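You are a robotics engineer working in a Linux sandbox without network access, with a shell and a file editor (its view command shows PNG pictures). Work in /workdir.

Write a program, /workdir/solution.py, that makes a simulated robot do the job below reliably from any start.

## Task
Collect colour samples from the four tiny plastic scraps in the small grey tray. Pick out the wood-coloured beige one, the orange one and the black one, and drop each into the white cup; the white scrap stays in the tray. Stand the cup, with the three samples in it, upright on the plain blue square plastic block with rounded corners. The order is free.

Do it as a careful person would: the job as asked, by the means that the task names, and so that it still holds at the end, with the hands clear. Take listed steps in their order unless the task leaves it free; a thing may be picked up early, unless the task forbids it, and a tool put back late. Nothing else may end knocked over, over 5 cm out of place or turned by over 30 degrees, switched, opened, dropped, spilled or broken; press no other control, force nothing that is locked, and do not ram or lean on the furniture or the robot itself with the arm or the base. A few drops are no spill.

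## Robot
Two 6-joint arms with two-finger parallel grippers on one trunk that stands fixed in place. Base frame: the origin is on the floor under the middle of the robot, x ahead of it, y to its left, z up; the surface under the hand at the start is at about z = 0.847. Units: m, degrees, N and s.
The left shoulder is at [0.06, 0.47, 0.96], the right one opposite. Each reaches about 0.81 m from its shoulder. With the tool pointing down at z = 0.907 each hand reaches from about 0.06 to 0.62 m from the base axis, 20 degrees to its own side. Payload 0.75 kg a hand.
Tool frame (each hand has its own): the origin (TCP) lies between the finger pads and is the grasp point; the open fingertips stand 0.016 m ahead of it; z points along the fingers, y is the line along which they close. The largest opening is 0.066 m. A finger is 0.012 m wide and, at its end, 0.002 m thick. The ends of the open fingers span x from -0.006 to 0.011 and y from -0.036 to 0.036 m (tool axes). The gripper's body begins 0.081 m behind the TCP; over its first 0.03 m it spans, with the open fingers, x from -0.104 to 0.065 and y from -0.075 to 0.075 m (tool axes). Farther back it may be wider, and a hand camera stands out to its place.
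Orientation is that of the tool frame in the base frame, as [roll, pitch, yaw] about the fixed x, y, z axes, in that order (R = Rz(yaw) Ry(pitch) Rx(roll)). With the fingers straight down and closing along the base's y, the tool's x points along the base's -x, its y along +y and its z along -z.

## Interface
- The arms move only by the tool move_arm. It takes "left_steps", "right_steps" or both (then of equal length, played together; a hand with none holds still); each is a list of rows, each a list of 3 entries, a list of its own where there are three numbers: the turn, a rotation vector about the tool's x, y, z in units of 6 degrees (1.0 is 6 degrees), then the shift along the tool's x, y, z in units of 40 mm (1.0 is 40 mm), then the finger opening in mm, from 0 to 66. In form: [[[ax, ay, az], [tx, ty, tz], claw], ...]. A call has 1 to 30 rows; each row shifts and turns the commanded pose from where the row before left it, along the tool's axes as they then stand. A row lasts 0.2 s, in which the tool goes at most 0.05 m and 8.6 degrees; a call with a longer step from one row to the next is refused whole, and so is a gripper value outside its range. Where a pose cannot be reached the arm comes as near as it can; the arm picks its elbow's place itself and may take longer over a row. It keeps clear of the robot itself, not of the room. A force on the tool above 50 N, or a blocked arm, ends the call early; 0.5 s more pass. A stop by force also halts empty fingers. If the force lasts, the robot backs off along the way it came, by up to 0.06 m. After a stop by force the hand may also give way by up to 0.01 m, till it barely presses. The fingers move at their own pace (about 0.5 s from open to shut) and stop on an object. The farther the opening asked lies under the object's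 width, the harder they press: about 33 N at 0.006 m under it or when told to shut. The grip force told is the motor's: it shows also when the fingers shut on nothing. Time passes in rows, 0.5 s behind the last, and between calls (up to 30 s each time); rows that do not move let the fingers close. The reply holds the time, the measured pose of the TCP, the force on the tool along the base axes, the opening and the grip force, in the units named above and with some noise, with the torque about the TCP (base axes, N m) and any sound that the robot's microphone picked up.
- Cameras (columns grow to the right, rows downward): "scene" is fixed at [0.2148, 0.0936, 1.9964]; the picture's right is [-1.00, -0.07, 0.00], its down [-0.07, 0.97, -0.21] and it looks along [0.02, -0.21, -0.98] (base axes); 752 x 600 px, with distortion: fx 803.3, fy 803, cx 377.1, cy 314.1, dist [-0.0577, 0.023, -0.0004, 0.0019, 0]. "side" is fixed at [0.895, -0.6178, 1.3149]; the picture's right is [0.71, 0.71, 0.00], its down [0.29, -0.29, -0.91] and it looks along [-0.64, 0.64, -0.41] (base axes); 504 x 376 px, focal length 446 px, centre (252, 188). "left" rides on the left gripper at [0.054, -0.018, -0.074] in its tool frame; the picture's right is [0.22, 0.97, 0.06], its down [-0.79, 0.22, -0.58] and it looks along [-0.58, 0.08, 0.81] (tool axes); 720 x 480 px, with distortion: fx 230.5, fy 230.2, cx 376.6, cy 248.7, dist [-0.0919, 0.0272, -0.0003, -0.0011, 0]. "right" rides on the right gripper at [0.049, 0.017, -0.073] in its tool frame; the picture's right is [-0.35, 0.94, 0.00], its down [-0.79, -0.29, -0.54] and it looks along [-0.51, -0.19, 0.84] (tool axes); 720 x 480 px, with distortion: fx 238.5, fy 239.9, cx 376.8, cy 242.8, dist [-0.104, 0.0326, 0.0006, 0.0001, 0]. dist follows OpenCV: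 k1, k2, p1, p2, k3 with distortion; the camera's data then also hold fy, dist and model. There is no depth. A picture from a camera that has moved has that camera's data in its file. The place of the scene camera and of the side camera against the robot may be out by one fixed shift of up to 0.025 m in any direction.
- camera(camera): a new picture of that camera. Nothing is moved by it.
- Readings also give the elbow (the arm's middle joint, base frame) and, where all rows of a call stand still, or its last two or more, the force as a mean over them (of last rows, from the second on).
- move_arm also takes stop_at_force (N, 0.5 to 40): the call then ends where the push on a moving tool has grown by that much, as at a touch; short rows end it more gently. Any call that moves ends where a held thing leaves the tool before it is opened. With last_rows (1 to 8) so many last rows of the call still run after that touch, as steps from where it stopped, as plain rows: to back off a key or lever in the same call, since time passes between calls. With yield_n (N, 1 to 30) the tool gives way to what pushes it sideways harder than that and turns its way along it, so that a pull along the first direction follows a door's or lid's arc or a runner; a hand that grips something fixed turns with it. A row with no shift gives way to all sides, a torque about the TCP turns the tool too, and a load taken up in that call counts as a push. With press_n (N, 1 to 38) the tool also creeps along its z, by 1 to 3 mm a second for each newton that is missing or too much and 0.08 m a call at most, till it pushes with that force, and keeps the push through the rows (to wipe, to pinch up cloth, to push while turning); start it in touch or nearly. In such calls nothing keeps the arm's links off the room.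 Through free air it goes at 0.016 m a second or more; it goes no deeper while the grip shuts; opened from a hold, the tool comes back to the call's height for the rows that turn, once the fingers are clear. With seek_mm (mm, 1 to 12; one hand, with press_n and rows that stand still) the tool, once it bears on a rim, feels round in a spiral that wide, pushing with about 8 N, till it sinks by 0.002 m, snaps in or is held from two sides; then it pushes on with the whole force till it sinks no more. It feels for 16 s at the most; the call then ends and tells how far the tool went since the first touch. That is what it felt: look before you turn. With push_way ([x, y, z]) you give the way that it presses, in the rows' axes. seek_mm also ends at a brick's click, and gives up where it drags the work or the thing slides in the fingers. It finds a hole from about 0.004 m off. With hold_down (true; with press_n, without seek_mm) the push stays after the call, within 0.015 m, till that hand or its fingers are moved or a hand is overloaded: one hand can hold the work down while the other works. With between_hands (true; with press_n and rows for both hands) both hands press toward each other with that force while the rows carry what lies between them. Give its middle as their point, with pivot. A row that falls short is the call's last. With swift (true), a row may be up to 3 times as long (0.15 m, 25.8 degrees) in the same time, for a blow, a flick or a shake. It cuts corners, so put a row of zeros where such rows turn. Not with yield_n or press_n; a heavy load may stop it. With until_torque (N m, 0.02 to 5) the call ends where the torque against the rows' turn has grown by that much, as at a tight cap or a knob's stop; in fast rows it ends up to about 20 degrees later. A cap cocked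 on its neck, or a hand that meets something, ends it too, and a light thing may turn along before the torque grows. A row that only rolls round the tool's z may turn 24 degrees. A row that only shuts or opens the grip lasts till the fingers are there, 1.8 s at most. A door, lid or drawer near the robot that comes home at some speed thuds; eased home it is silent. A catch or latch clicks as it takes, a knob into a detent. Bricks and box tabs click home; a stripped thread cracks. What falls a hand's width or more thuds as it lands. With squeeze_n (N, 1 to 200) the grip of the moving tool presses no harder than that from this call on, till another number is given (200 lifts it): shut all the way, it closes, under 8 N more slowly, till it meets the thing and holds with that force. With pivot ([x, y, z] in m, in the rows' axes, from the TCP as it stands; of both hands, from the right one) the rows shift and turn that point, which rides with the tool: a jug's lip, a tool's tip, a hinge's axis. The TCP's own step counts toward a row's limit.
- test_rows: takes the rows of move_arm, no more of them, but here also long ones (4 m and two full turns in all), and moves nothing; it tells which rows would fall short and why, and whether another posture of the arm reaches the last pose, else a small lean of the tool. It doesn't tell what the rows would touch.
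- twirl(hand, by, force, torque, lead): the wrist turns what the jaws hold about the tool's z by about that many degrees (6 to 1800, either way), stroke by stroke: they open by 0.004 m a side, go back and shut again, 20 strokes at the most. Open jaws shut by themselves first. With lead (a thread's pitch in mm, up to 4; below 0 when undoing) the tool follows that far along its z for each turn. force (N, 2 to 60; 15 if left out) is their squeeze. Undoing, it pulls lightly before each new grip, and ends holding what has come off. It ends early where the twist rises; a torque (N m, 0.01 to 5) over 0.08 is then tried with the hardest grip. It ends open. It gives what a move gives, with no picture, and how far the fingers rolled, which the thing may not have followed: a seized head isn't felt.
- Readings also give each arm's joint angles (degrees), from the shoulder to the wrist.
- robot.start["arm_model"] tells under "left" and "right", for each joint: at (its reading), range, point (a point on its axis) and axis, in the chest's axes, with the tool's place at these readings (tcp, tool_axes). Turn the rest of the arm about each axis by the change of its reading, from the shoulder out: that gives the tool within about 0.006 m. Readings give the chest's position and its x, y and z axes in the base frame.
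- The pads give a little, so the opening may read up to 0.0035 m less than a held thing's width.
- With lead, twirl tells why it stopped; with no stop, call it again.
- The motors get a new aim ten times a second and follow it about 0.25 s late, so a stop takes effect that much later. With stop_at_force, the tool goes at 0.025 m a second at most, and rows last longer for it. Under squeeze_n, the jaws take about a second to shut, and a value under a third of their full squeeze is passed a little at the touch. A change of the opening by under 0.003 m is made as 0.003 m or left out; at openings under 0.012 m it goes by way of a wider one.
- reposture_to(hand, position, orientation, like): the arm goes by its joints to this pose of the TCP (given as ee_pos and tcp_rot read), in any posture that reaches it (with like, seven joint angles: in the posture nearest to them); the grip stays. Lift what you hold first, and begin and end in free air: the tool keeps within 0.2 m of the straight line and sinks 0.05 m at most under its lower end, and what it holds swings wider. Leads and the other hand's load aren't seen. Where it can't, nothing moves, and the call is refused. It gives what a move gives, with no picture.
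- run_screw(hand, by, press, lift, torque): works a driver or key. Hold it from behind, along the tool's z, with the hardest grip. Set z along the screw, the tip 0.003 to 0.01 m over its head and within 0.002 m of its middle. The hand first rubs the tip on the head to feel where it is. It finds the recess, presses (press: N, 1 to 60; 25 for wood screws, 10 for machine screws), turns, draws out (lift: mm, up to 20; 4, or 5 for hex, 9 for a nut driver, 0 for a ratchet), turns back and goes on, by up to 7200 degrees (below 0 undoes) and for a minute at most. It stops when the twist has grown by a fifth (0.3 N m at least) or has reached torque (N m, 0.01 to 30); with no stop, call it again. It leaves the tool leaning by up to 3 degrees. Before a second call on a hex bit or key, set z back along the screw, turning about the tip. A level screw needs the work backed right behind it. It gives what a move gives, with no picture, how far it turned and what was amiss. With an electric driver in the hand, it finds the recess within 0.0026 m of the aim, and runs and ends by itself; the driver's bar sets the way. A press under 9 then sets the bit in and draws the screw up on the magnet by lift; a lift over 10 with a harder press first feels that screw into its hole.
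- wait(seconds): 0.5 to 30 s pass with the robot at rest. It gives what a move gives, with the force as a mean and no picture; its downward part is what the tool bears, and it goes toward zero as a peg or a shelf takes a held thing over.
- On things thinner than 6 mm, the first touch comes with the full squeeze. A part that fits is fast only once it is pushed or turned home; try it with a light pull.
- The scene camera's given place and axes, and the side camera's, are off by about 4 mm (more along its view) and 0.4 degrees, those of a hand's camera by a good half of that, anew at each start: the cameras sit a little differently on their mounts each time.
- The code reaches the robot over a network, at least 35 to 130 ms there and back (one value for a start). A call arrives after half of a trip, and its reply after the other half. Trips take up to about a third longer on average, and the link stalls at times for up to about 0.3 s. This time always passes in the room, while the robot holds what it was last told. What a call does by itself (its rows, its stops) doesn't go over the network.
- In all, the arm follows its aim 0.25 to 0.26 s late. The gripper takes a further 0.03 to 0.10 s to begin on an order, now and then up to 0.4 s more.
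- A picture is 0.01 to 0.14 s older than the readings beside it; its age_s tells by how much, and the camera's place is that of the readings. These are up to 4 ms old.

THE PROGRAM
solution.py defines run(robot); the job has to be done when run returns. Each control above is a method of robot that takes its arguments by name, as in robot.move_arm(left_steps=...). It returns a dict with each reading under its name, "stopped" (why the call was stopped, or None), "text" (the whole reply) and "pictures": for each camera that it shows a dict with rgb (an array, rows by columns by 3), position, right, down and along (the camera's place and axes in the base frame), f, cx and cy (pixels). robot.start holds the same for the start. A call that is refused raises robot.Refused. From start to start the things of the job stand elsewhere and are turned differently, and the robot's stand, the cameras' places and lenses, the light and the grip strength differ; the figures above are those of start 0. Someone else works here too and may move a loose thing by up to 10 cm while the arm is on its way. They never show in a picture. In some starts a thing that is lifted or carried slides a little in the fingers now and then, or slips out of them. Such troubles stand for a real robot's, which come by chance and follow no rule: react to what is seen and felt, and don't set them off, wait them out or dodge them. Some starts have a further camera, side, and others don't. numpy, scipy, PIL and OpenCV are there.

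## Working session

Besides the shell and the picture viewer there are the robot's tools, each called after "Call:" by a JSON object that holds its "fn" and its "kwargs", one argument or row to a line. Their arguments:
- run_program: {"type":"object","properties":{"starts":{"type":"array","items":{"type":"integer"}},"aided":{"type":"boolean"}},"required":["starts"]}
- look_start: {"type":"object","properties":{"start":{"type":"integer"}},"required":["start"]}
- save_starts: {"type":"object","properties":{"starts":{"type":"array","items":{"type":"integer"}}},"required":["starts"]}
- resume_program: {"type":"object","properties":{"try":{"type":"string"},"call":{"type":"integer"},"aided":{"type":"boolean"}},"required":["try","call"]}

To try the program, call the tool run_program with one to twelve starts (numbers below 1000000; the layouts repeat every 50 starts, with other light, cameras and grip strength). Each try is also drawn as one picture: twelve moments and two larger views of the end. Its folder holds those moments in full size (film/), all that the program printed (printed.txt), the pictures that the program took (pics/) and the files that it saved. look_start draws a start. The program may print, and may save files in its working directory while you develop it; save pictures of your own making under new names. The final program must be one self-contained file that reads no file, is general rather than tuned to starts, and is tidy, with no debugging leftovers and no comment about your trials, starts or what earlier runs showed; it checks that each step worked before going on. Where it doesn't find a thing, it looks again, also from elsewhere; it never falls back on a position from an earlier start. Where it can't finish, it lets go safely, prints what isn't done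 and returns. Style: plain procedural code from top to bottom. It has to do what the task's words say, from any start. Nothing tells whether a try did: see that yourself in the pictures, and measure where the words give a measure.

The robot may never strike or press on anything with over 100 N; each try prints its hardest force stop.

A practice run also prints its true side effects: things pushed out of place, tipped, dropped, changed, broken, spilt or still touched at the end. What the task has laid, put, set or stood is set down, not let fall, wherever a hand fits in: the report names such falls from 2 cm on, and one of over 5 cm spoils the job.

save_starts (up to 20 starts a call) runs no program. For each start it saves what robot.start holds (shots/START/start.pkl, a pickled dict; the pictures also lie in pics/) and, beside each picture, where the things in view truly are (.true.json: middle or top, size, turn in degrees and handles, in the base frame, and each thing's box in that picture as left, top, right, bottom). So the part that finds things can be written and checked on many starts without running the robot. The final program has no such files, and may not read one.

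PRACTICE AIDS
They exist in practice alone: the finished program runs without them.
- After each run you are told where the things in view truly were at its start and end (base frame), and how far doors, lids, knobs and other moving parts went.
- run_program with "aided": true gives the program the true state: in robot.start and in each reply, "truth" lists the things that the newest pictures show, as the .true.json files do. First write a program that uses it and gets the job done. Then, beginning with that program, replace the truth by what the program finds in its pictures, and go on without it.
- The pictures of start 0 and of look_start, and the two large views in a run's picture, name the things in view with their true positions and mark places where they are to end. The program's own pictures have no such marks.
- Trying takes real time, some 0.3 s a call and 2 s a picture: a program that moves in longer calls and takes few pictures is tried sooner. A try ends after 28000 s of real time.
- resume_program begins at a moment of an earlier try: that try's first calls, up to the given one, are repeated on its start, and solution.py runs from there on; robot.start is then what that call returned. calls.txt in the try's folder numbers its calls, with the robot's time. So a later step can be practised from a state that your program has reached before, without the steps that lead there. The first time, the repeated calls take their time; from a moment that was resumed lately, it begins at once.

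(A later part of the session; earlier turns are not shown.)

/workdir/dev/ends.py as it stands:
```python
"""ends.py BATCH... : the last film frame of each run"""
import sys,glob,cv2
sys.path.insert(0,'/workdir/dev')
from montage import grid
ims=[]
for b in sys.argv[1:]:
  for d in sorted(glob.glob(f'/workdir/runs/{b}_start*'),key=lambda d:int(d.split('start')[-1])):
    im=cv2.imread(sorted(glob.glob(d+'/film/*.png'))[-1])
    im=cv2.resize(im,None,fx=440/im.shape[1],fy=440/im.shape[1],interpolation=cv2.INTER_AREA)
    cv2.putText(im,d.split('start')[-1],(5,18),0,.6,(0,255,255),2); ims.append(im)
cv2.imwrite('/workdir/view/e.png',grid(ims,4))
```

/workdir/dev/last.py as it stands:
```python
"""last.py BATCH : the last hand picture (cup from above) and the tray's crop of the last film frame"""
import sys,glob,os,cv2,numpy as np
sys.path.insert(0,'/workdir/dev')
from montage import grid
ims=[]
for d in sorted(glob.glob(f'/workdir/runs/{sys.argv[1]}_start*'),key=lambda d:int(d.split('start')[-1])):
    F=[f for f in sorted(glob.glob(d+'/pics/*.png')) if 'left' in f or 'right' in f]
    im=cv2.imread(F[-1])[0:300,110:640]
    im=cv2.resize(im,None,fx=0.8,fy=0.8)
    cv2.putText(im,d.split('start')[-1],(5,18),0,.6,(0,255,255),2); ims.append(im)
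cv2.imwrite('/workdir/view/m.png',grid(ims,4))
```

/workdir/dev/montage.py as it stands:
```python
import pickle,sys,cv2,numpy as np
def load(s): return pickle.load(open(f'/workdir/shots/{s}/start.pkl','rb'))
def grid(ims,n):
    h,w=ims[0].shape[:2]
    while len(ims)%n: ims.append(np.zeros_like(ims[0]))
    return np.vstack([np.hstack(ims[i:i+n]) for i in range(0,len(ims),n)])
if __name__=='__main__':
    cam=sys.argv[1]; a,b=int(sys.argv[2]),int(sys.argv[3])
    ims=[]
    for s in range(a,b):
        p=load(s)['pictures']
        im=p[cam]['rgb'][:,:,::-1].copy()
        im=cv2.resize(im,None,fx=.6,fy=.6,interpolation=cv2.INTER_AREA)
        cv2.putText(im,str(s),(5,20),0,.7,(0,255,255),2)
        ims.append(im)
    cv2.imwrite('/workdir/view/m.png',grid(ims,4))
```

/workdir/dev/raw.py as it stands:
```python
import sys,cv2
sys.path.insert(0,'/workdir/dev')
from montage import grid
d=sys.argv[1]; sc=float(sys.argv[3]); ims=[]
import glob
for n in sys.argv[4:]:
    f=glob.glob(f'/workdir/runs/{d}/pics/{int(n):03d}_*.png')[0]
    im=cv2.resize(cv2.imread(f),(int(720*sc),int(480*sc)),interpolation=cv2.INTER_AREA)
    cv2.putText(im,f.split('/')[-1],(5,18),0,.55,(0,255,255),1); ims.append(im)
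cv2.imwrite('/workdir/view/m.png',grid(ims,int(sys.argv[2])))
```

Call:
{"fn": "run_program", "kwargs": {
  "starts": [4048,4049,4096,4146,5000,5001,5002,5003,5004,5005,5006,5007]
}}

```text
start 4048: the program ran to its end; ended at 145 s after 117 calls; force stops 0; side effects: none; picture: runs/071_start4048/film.png
truly, at the start (base frame, m): purge scrap middle [0.347, -0.034, 0.867], turned -170.0 degrees; desiccant cup middle [0.292, -0.311, 0.895], turned 159.0 degrees; purge scrap middle [0.372, 0.027, 0.867], turned 118.0 degrees; purge scrap middle [0.394, -0.02, 0.867], turned -32.0 degrees; weighing riser top [0.311, -0.454, 0.885], turned 144.0 degrees; weighing riser middle [0.311, -0.454, 0.871], turned 148.0 degrees; filament spool middle [0.528, 0.772, 1.0], turned -36.0 degrees; printed clip middle [0.595, -0.528, 0.865], turned 46.0 degrees; purge scrap middle [0.384, -0.082, 0.867], turned -90.0 degrees; nail brush middle [0.644, -0.295, 0.874], turned -160.0 degrees; sanding block middle [0.662, -0.389, 0.872], turned 27.0 degrees; sponge middle [0.553, -0.133, 0.874]; scrap tray middle [0.375, -0.033, 0.881], turned -90.0 degrees; printed gear middle [0.547, 0.137, 0.865], turned -100.0 degrees; printer nine screen middle [0.691, 0.198, 1.315], turned to -0.0 degrees (shut -12.0, open 25.0)
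truly, at the end (base frame, m): purge scrap middle [0.331, -0.459, 0.896], turned -112.0 degrees; desiccant cup middle [0.311, -0.454, 0.923], turned 128.0 degrees; purge scrap middle [0.309, -0.451, 0.896], turned 59.0 degrees; weighing riser top [0.311, -0.454, 0.885], turned 144.0 degrees; weighing riser middle [0.311, -0.454, 0.871], turned 148.0 degrees; purge scrap middle [0.384, -0.083, 0.867], turned -90.0 degrees; scrap tray middle [0.375, -0.035, 0.881], turned -90.0 degrees
truly, parts that move: printer nine screen turns from -12 (shut) to 25 (open) degrees: -0 at the start, -0 to -0 on the way, -0 at the end
Done.

start 4049: the program ran to its end; ended at 165 s after 118 calls; force stops 0; side effects: none; picture: runs/071_start4049/film.png
truly, at the start (base frame, m): purge scrap middle [0.361, 0.116, 0.855], turned -28.0 degrees; desiccant cup middle [0.449, 0.011, 0.885], turned 88.0 degrees; purge scrap middle [0.337, 0.031, 0.855], turned -48.0 degrees; purge scrap middle [0.371, 0.086, 0.855], turned -120.0 degrees; weighing riser top [0.379, -0.28, 0.874], turned -165.0 degrees; scrap tray middle [0.355, 0.059, 0.869], turned -98.0 degrees; purge scrap middle [0.358, 0.01, 0.855], turned -98.0 degrees; weighing riser middle [0.379, -0.28, 0.86], turned -161.0 degrees; sponge middle [0.528, -0.086, 0.862]; printed gear middle [0.48, 0.254, 0.854], turned -51.0 degrees; printed gear middle [0.552, 0.125, 0.854], turned -31.0 degrees; printed bracket middle [0.589, 0.038, 0.864], turned 3.0 degrees; nail brush middle [0.581, -0.262, 0.862], turned -75.0 degrees
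truly, at the end (base frame, m): purge scrap middle [0.382, -0.273, 0.885], turned 165.0 degrees; desiccant cup middle [0.382, -0.278, 0.915], turned 66.0 degrees; purge scrap middle [0.386, -0.259, 0.886], turned 2.0 degrees; purge scrap middle [0.4, -0.271, 0.885], turned 85.0 degrees; weighing riser top [0.379, -0.279, 0.874], turned -165.0 degrees; weighing riser middle [0.379, -0.279, 0.86], turned -161.0 degrees; scrap tray middle [0.361, 0.057, 0.869], turned -100.0 degrees; purge scrap middle [0.361, 0.009, 0.855], turned -100.0 degrees
Done.

start 4096: the program ran to its end; ended at 229 s after 154 calls; force stops 0; side effects: none; picture: runs/071_start4096/film.png
truly, at the start (base frame, m): purge scrap middle [0.407, 0.104, 0.854], turned -153.0 degrees; desiccant cup middle [0.495, -0.188, 0.879], turned 169.0 degrees; purge scrap middle [0.448, 0.093, 0.854], turned -109.0 degrees; purge scrap middle [0.447, 0.047, 0.854], turned -93.0 degrees; weighing riser top [0.447, -0.296, 0.876], turned -139.0 degrees; scrap tray middle [0.44, 0.067, 0.867], turned -88.0 degrees; purge scrap middle [0.451, 0.02, 0.854], turned -88.0 degrees; weighing riser middle [0.447, -0.296, 0.86], turned -135.0 degrees; sponge middle [0.594, -0.221, 0.86]; printed gear middle [0.644, 0.093, 0.852], turned 39.0 degrees
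truly, at the end (base frame, m): purge scrap middle [0.445, -0.291, 0.887], turned -91.0 degrees; desiccant cup middle [0.449, -0.297, 0.911], turned 172.0 degrees; weighing riser top [0.447, -0.296, 0.876], turned -139.0 degrees; weighing riser middle [0.447, -0.296, 0.86], turned -135.0 degrees; scrap tray middle [0.436, 0.074, 0.867], turned -87.0 degrees
truly, parts that move: printer nine bed slides from -220 (shut) to 24 (open) mm: -120 at the start, -120 to -120 on the way, -120 at the end
Done.

start 4146: the program ran to its end; ended at 233 s after 155 calls; force stops 0; side effects: none; picture: runs/071_start4146/film.png
truly, at the start (base frame, m): purge scrap middle [0.407, 0.104, 0.854], turned -153.0 degrees; desiccant cup middle [0.495, -0.188, 0.879], turned 169.0 degrees; purge scrap middle [0.448, 0.093, 0.854], turned -109.0 degrees; purge scrap middle [0.447, 0.047, 0.854], turned -93.0 degrees; weighing riser top [0.447, -0.296, 0.876], turned -139.0 degrees; scrap tray middle [0.44, 0.067, 0.867], turned -88.0 degrees; weighing riser middle [0.447, -0.296, 0.86], turned -135.0 degrees; purge scrap middle [0.451, 0.02, 0.854], turned -88.0 degrees; sponge middle [0.594, -0.221, 0.86]; printed bracket middle [0.651, -0.107, 0.865], turned 1.0 degrees; printed gear middle [0.644, 0.093, 0.852], turned 39.0 degrees
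truly, at the end (base frame, m): purge scrap middle [0.461, -0.304, 0.886], turned -93.0 degrees; desiccant cup middle [0.449, -0.296, 0.911], turned 173.0 degrees; weighing riser top [0.448, -0.296, 0.876], turned -139.0 degrees; weighing riser middle [0.448, -0.296, 0.86], turned -135.0 degrees; scrap tray middle [0.435, 0.07, 0.867], turned -87.0 degrees
truly, parts that move: printer nine bed slides from -220 (shut) to 24 (open) mm: -120 at the start, -120 to -120 on the way, -120 at the end
Done.

start 5000: the program ran to its end; ended at 160 s after 116 calls; force stops 0; side effects: none; picture: runs/071_start5000/film.png
truly, at the start (base frame, m): purge scrap middle [0.367, 0.039, 0.857], turned 103.0 degrees; desiccant cup middle [0.291, -0.22, 0.884], turned -45.0 degrees; purge scrap middle [0.393, 0.025, 0.857], turned 157.0 degrees; purge scrap middle [0.338, 0.0, 0.857], turned -157.0 degrees; weighing riser top [0.343, -0.39, 0.876], turned -4.0 degrees; weighing riser middle [0.343, -0.39, 0.862], turned 0.0 degrees; printed clip middle [0.532, -0.446, 0.855], turned 113.0 degrees; printed gear middle [0.553, 0.277, 0.855], turned -93.0 degrees; purge scrap middle [0.361, -0.043, 0.857], turned -107.0 degrees; sanding block middle [0.619, -0.33, 0.862], turned -29.0 degrees; printer nine screen middle [0.654, 0.271, 1.304], turned to -0.0 degrees (shut -12.0, open 25.0); filament spool middle [0.459, 0.836, 0.99], turned -33.0 degrees; printed gear middle [0.565, 0.192, 0.855], turned -76.0 degrees; nail brush middle [0.633, -0.186, 0.864], turned -117.0 degrees; scrap tray middle [0.364, 0.003, 0.869], turned -107.0 degrees
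truly, at the end (base frame, m): purge scrap middle [0.344, -0.407, 0.887], turned 83.0 degrees; desiccant cup middle [0.342, -0.39, 0.914], turned -78.0 degrees; purge scrap middle [0.328, -0.381, 0.887], turned 53.0 degrees; purge scrap middle [0.342, -0.372, 0.887], turned 154.0 degrees; weighing riser top [0.343, -0.39, 0.876], turned -4.0 degrees; weighing riser middle [0.343, -0.39, 0.862], turned 0.0 degrees; purge scrap middle [0.361, -0.042, 0.857], turned -107.0 degrees; scrap tray middle [0.365, 0.006, 0.869], turned -107.0 degrees
truly, parts that move: printer nine screen turns from -12 (shut) to 25 (open) degrees: -0 at the start, -0 to -0 on the way, -0 at the end; dryer heat dial turns from -50 (shut) to 50 (open) degrees: -50 at the start, -50 to -50 on the way, -50 at the end
Done.

start 5001: the program ran to its end; ended at 155 s after 113 calls; force stops 0; side effects: none; picture: runs/071_start5001/film.png
truly, at the start (base frame, m): purge scrap middle [0.351, -0.21, 0.86], turned -42.0 degrees; desiccant cup middle [0.421, -0.079, 0.889], turned 160.0 degrees; purge scrap middle [0.332, -0.284, 0.86], turned 113.0 degrees; purge scrap middle [0.384, -0.242, 0.86], turned -29.0 degrees; weighing riser top [0.427, 0.133, 0.878], turned 8.0 degrees; scrap tray middle [0.354, -0.262, 0.873], turned -86.0 degrees; purge scrap middle [0.367, -0.305, 0.86], turned -86.0 degrees; filament spool middle [0.435, 0.84, 0.993], turned -13.0 degrees; sponge middle [0.55, -0.094, 0.866]; printed bracket middle [0.504, 0.017, 0.87], turned 28.0 degrees; printer nine screen middle [0.657, 0.244, 1.307], turned to -0.0 degrees (shut -12.0, open 25.0)
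truly, at the end (base frame, m): purge scrap middle [0.42, 0.137, 0.89], turned 93.0 degrees; desiccant cup middle [0.428, 0.13, 0.918], turned 170.0 degrees; purge scrap middle [0.437, 0.113, 0.889], turned -45.0 degrees; purge scrap middle [0.422, 0.119, 0.889], turned -121.0 degrees; weighing riser top [0.427, 0.133, 0.878], turned 8.0 degrees; scrap tray middle [0.354, -0.262, 0.873], turned -86.0 degrees; purge scrap middle [0.367, -0.305, 0.86], turned -86.0 degrees; weighing riser middle [0.427, 0.133, 0.864], turned 12.0 degrees
truly, parts that move: printer nine screen turns from -12 (shut) to 25 (open) degrees: -0 at the start, -0 to -0 on the way, -0 at the end; printer nine bed slides from -220 (shut) to 24 (open) mm: -120 at the start, -120 to -120 on the way, -120 at the end
Done.

start 5002: the program ran to its end; ended at 188 s after 127 calls; force stops 0; side effects: none; picture: runs/071_start5002/film.png
truly, at the start (base frame, m): purge scrap middle [0.436, 0.105, 0.857], turned 49.0 degrees; desiccant cup middle [0.432, -0.134, 0.887], turned -60.0 degrees; purge scrap middle [0.416, 0.159, 0.857], turned -169.0 degrees; purge scrap middle [0.434, 0.136, 0.857], turned -22.0 degrees; weighing riser top [0.394, -0.299, 0.876], turned -22.0 degrees; scrap tray middle [0.436, 0.122, 0.871], turned -103.0 degrees; purge scrap middle [0.436, 0.074, 0.857], turned -103.0 degrees; weighing riser middle [0.394, -0.299, 0.862], turned -18.0 degrees; printed bracket middle [0.548, -0.162, 0.866], turned -31.0 degrees; printed gear middle [0.565, -0.029, 0.855], turned 114.0 degrees; sponge middle [0.546, -0.303, 0.863]
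truly, at the end (base frame, m): purge scrap middle [0.386, -0.29, 0.886], turned 140.0 degrees; desiccant cup middle [0.397, -0.298, 0.916], turned -76.0 degrees; purge scrap middle [0.409, -0.304, 0.888], turned 33.0 degrees; purge scrap middle [0.408, -0.281, 0.886], turned -147.0 degrees; weighing riser top [0.394, -0.299, 0.876], turned -22.0 degrees; weighing riser middle [0.394, -0.299, 0.862], turned -18.0 degrees; scrap tray middle [0.43, 0.127, 0.871], turned -103.0 degrees; purge scrap middle [0.431, 0.079, 0.857], turned -103.0 degrees
truly, parts that move: printer nine screen turns from -12 (shut) to 25 (open) degrees: -0 at the start, -0 to -0 on the way, -0 at the end
Done.

start 5003: the program ran to its end; ended at 146 s after 121 calls; force stops 0; side effects: none; picture: runs/071_start5003/film.png
truly, at the start (base frame, m): purge scrap middle [0.3, 0.196, 0.859], turned 126.0 degrees; desiccant cup middle [0.33, 0.029, 0.885], turned 25.0 degrees; purge scrap middle [0.304, 0.239, 0.859], turned -97.0 degrees; purge scrap middle [0.328, 0.221, 0.859], turned 12.0 degrees; weighing riser top [0.43, -0.169, 0.879], turned -7.0 degrees; scrap tray middle [0.311, 0.195, 0.872], turned -93.0 degrees; printed gear middle [0.564, 0.301, 0.858], turned 150.0 degrees; purge scrap middle [0.317, 0.151, 0.859], turned -93.0 degrees; weighing riser middle [0.43, -0.169, 0.864], turned -3.0 degrees; printed gear middle [0.603, 0.18, 0.858], turned -61.0 degrees; printed bracket middle [0.557, 0.095, 0.869], turned -36.0 degrees; sponge middle [0.612, -0.014, 0.865]
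truly, at the end (base frame, m): purge scrap middle [0.436, -0.181, 0.89], turned 36.0 degrees; desiccant cup middle [0.431, -0.169, 0.915], turned -2.0 degrees; purge scrap middle [0.419, -0.17, 0.89], turned -67.0 degrees; purge scrap middle [0.432, -0.158, 0.89], turned 138.0 degrees; weighing riser top [0.43, -0.169, 0.879], turned -7.0 degrees; scrap tray middle [0.307, 0.192, 0.872], turned -93.0 degrees; purge scrap middle [0.315, 0.149, 0.859], turned -93.0 degrees; weighing riser middle [0.43, -0.169, 0.864], turned -3.0 degrees
truly, parts that move: dryer heat dial turns from -50 (shut) to 50 (open) degrees: -50 at the start, -50 to -50 on the way, -50 at the end
Done.

start 5004: the program ran to its end; ended at 214 s after 146 calls; force stops 0; side effects: none; picture: runs/071_start5004/film.png
truly, at the start (base frame, m): purge scrap middle [0.34, 0.117, 0.864], turned -14.0 degrees; desiccant cup middle [0.362, -0.226, 0.892], turned 87.0 degrees; purge scrap middle [0.352, 0.084, 0.864], turned 23.0 degrees; purge scrap middle [0.375, 0.069, 0.864], turned 169.0 degrees; weighing riser top [0.489, -0.394, 0.885], turned 5.0 degrees; scrap tray middle [0.358, 0.068, 0.878], turned -104.0 degrees; purge scrap middle [0.357, 0.024, 0.864], turned -104.0 degrees; weighing riser middle [0.489, -0.394, 0.87], turned 9.0 degrees; printed bracket middle [0.553, 0.053, 0.874], turned -63.0 degrees; sanding block middle [0.612, -0.304, 0.869], turned -27.0 degrees; printed gear middle [0.597, 0.156, 0.862], turned -5.0 degrees; nail brush middle [0.666, -0.19, 0.871], turned -129.0 degrees; sponge middle [0.615, -0.05, 0.87]; printed gear middle [0.577, 0.265, 0.862], turned -105.0 degrees
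truly, at the end (base frame, m): purge scrap middle [0.48, -0.382, 0.898], turned 72.0 degrees; desiccant cup middle [0.486, -0.394, 0.925], turned 56.0 degrees; purge scrap middle [0.501, -0.382, 0.898], turned -21.0 degrees; purge scrap middle [0.468, -0.4, 0.896], turned -162.0 degrees; weighing riser top [0.489, -0.395, 0.885], turned 5.0 degrees; scrap tray middle [0.359, 0.071, 0.878], turned -105.0 degrees; purge scrap middle [0.357, 0.027, 0.864], turned -105.0 degrees
truly, parts that move: dryer heat dial turns from -50 (shut) to 50 (open) degrees: -50 at the start, -50 to -50 on the way, -50 at the end; dryer start key slides from 0 (shut) to 2 (open) mm: -0 at the start, -0 to -0 on the way, -0 at the end
Setback: the black scrap is not in the fingers
Done.

start 5005: the program ran to its end; ended at 161 s after 116 calls; force stops 0; side effects: none; picture: runs/071_start5005/film.png
truly, at the start (base frame, m): purge scrap middle [0.37, 0.149, 0.855], turned -53.0 degrees; desiccant cup middle [0.409, -0.044, 0.885], turned 153.0 degrees; purge scrap middle [0.376, 0.094, 0.855], turned -66.0 degrees; purge scrap middle [0.39, 0.125, 0.855], turned -74.0 degrees; weighing riser top [0.416, -0.216, 0.874], turned 93.0 degrees; scrap tray middle [0.379, 0.112, 0.867], turned -68.0 degrees; purge scrap middle [0.406, 0.071, 0.855], turned -68.0 degrees; weighing riser middle [0.416, -0.216, 0.86], turned 97.0 degrees; printed bracket middle [0.615, 0.053, 0.866], turned -58.0 degrees; printed gear middle [0.604, 0.156, 0.853], turned -80.0 degrees
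truly, at the end (base frame, m): purge scrap middle [0.419, -0.231, 0.885], turned -2.0 degrees; desiccant cup middle [0.418, -0.217, 0.914], turned 135.0 degrees; purge scrap middle [0.402, -0.223, 0.885], turned 136.0 degrees; purge scrap middle [0.413, -0.205, 0.885], turned 158.0 degrees; weighing riser top [0.416, -0.216, 0.874], turned 93.0 degrees; scrap tray middle [0.378, 0.105, 0.867], turned -68.0 degrees; weighing riser middle [0.416, -0.216, 0.86], turned 97.0 degrees; purge scrap middle [0.404, 0.066, 0.855], turned -68.0 degrees
Done.

start 5006: the program ran to its end; ended at 164 s after 115 calls; force stops 0; side effects: none; picture: runs/071_start5006/film.png
truly, at the start (base frame, m): purge scrap middle [0.365, 0.181, 0.867], turned 54.0 degrees; desiccant cup middle [0.384, -0.078, 0.893], turned 74.0 degrees; purge scrap middle [0.392, 0.128, 0.867], turned -148.0 degrees; purge scrap middle [0.408, 0.155, 0.867], turned 27.0 degrees; weighing riser top [0.34, -0.287, 0.886], turned 42.0 degrees; scrap tray middle [0.385, 0.14, 0.881], turned -65.0 degrees; purge scrap middle [0.414, 0.1, 0.867], turned -65.0 degrees; weighing riser middle [0.34, -0.287, 0.872], turned 46.0 degrees; printed bracket middle [0.539, 0.132, 0.879], turned -55.0 degrees; printed gear middle [0.573, 0.278, 0.865], turned -108.0 degrees; printed gear middle [0.596, 0.206, 0.865], turned -42.0 degrees; sponge middle [0.639, 0.058, 0.873]; nail brush middle [0.625, -0.149, 0.874], turned -96.0 degrees
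truly, at the end (base frame, m): purge scrap middle [0.342, -0.271, 0.898], turned 132.0 degrees; desiccant cup middle [0.339, -0.285, 0.922], turned 55.0 degrees; purge scrap middle [0.357, -0.282, 0.896], turned 82.0 degrees; purge scrap middle [0.325, -0.276, 0.896], turned 178.0 degrees; weighing riser top [0.34, -0.287, 0.886], turned 42.0 degrees; weighing riser middle [0.34, -0.287, 0.872], turned 46.0 degrees; scrap tray middle [0.385, 0.14, 0.881], turned -65.0 degrees; purge scrap middle [0.414, 0.1, 0.867], turned -65.0 degrees
Done.

start 5007: the program ran to its end; ended at 171 s after 117 calls; force stops 0; side effects: none; picture: runs/071_start5007/film.png
truly, at the start (base frame, m): purge scrap middle [0.337, 0.159, 0.854], turned -62.0 degrees; desiccant cup middle [0.476, -0.078, 0.884], turned 33.0 degrees; purge scrap middle [0.341, 0.097, 0.854], turned -32.0 degrees; purge scrap middle [0.364, 0.14, 0.854], turned -83.0 degrees; weighing riser top [0.482, -0.263, 0.872], turned 134.0 degrees; scrap tray middle [0.343, 0.113, 0.868], turned -96.0 degrees; purge scrap middle [0.348, 0.068, 0.854], turned -96.0 degrees; weighing riser middle [0.482, -0.263, 0.858], turned 138.0 degrees; sponge middle [0.589, -0.094, 0.86]; printed gear middle [0.589, 0.099, 0.852], turned -96.0 degrees; nail brush middle [0.629, -0.211, 0.861], turned -144.0 degrees
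truly, at the end (base frame, m): desiccant cup middle [0.483, -0.26, 0.913], turned 15.0 degrees; purge scrap middle [0.474, -0.278, 0.883], turned 178.0 degrees; purge scrap middle [0.465, -0.256, 0.884], turned -11.0 degrees; weighing riser top [0.482, -0.263, 0.872], turned 134.0 degrees; scrap tray middle [0.343, 0.113, 0.868], turned -96.0 degrees; purge scrap middle [0.348, 0.068, 0.854], turned -96.0 degrees
truly, parts that move: printer nine start key slides from 0 (shut) to 2 (open) mm: -0 at the start, -0 to -0 on the way, -0 at the end; printer nine heat key slides from 0 (shut) to 2 (open) mm: -0 at the start, -0 to -0 on the way, -0 at the end; printer nine bed key slides from 0 (shut) to 2 (open) mm: -0 at the start, -0 to -0 on the way, -0 at the end; printer nine lamp key slides from 0 (shut) to 2 (open) mm: -0 at the start, -0 to -0 on the way, -0 at the end
Done.
```

```bash
cd /workdir && python3 dev/last.py 071; python3 dev/ends.py 071
```

```text
(no output)
```

View /workdir/view/m.png

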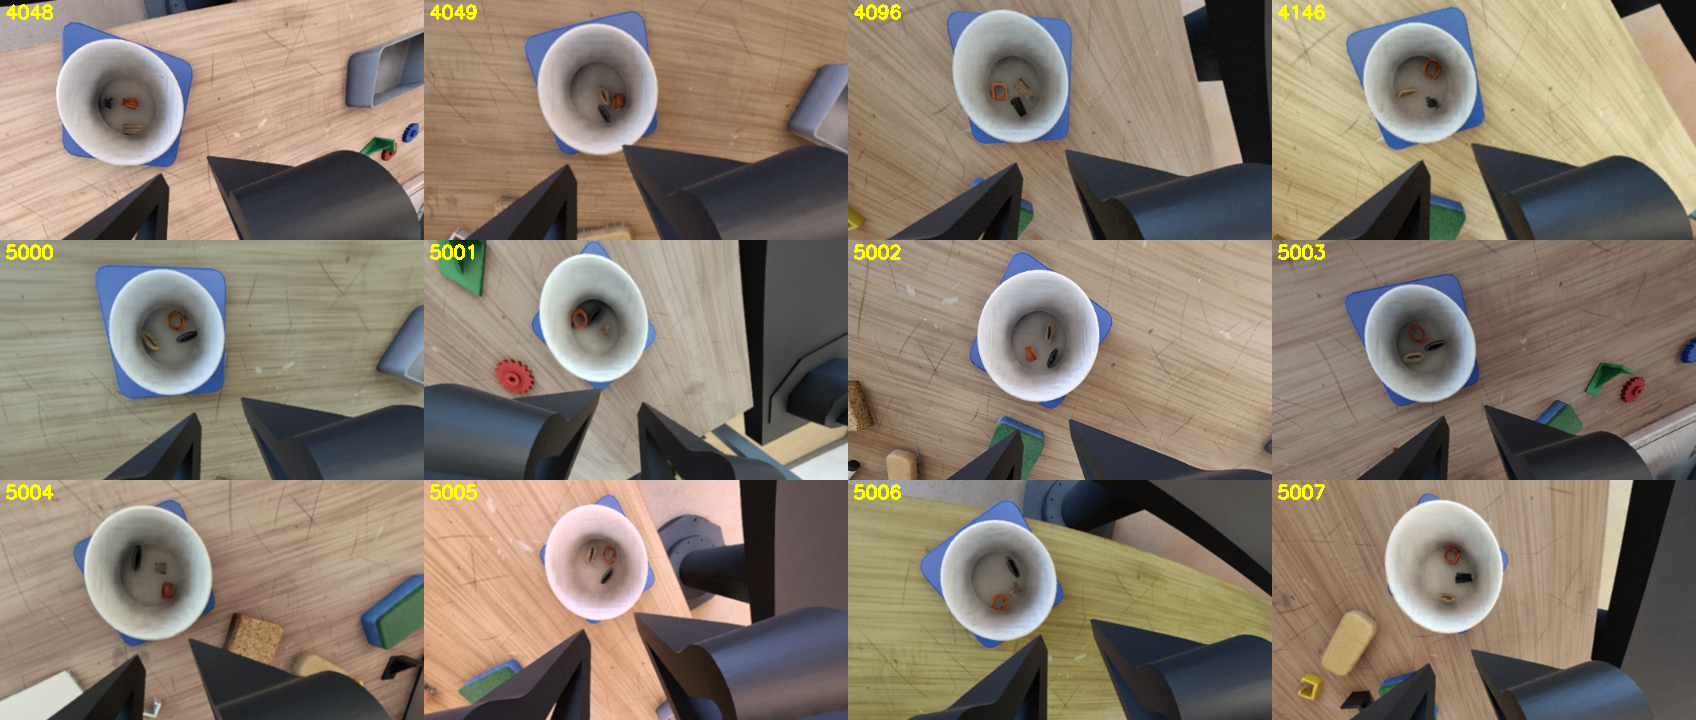

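View /workdir/view/e.png

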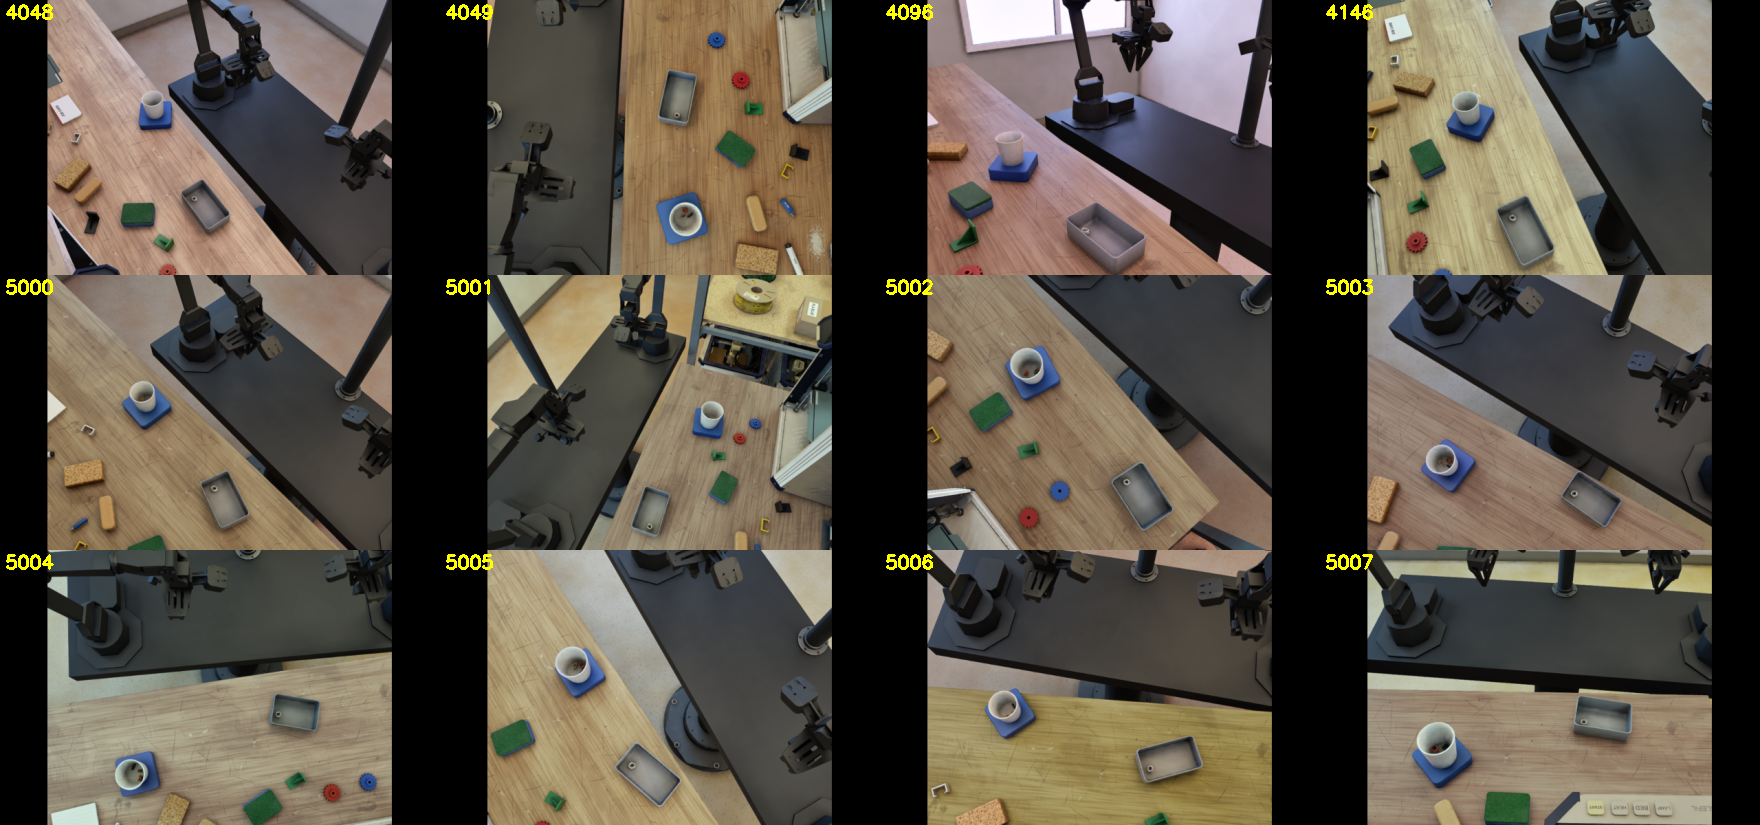

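```bash
cd /workdir && N=$(ls runs/071_start5004/pics | grep png | grep -v "^000" | cut -c1-3 | sed 's/^0*//' | head -35 | tr '\n' ' '); python3 dev/raw.py 071_start5004 6 0.38 $N
```

```text
(no output)
```

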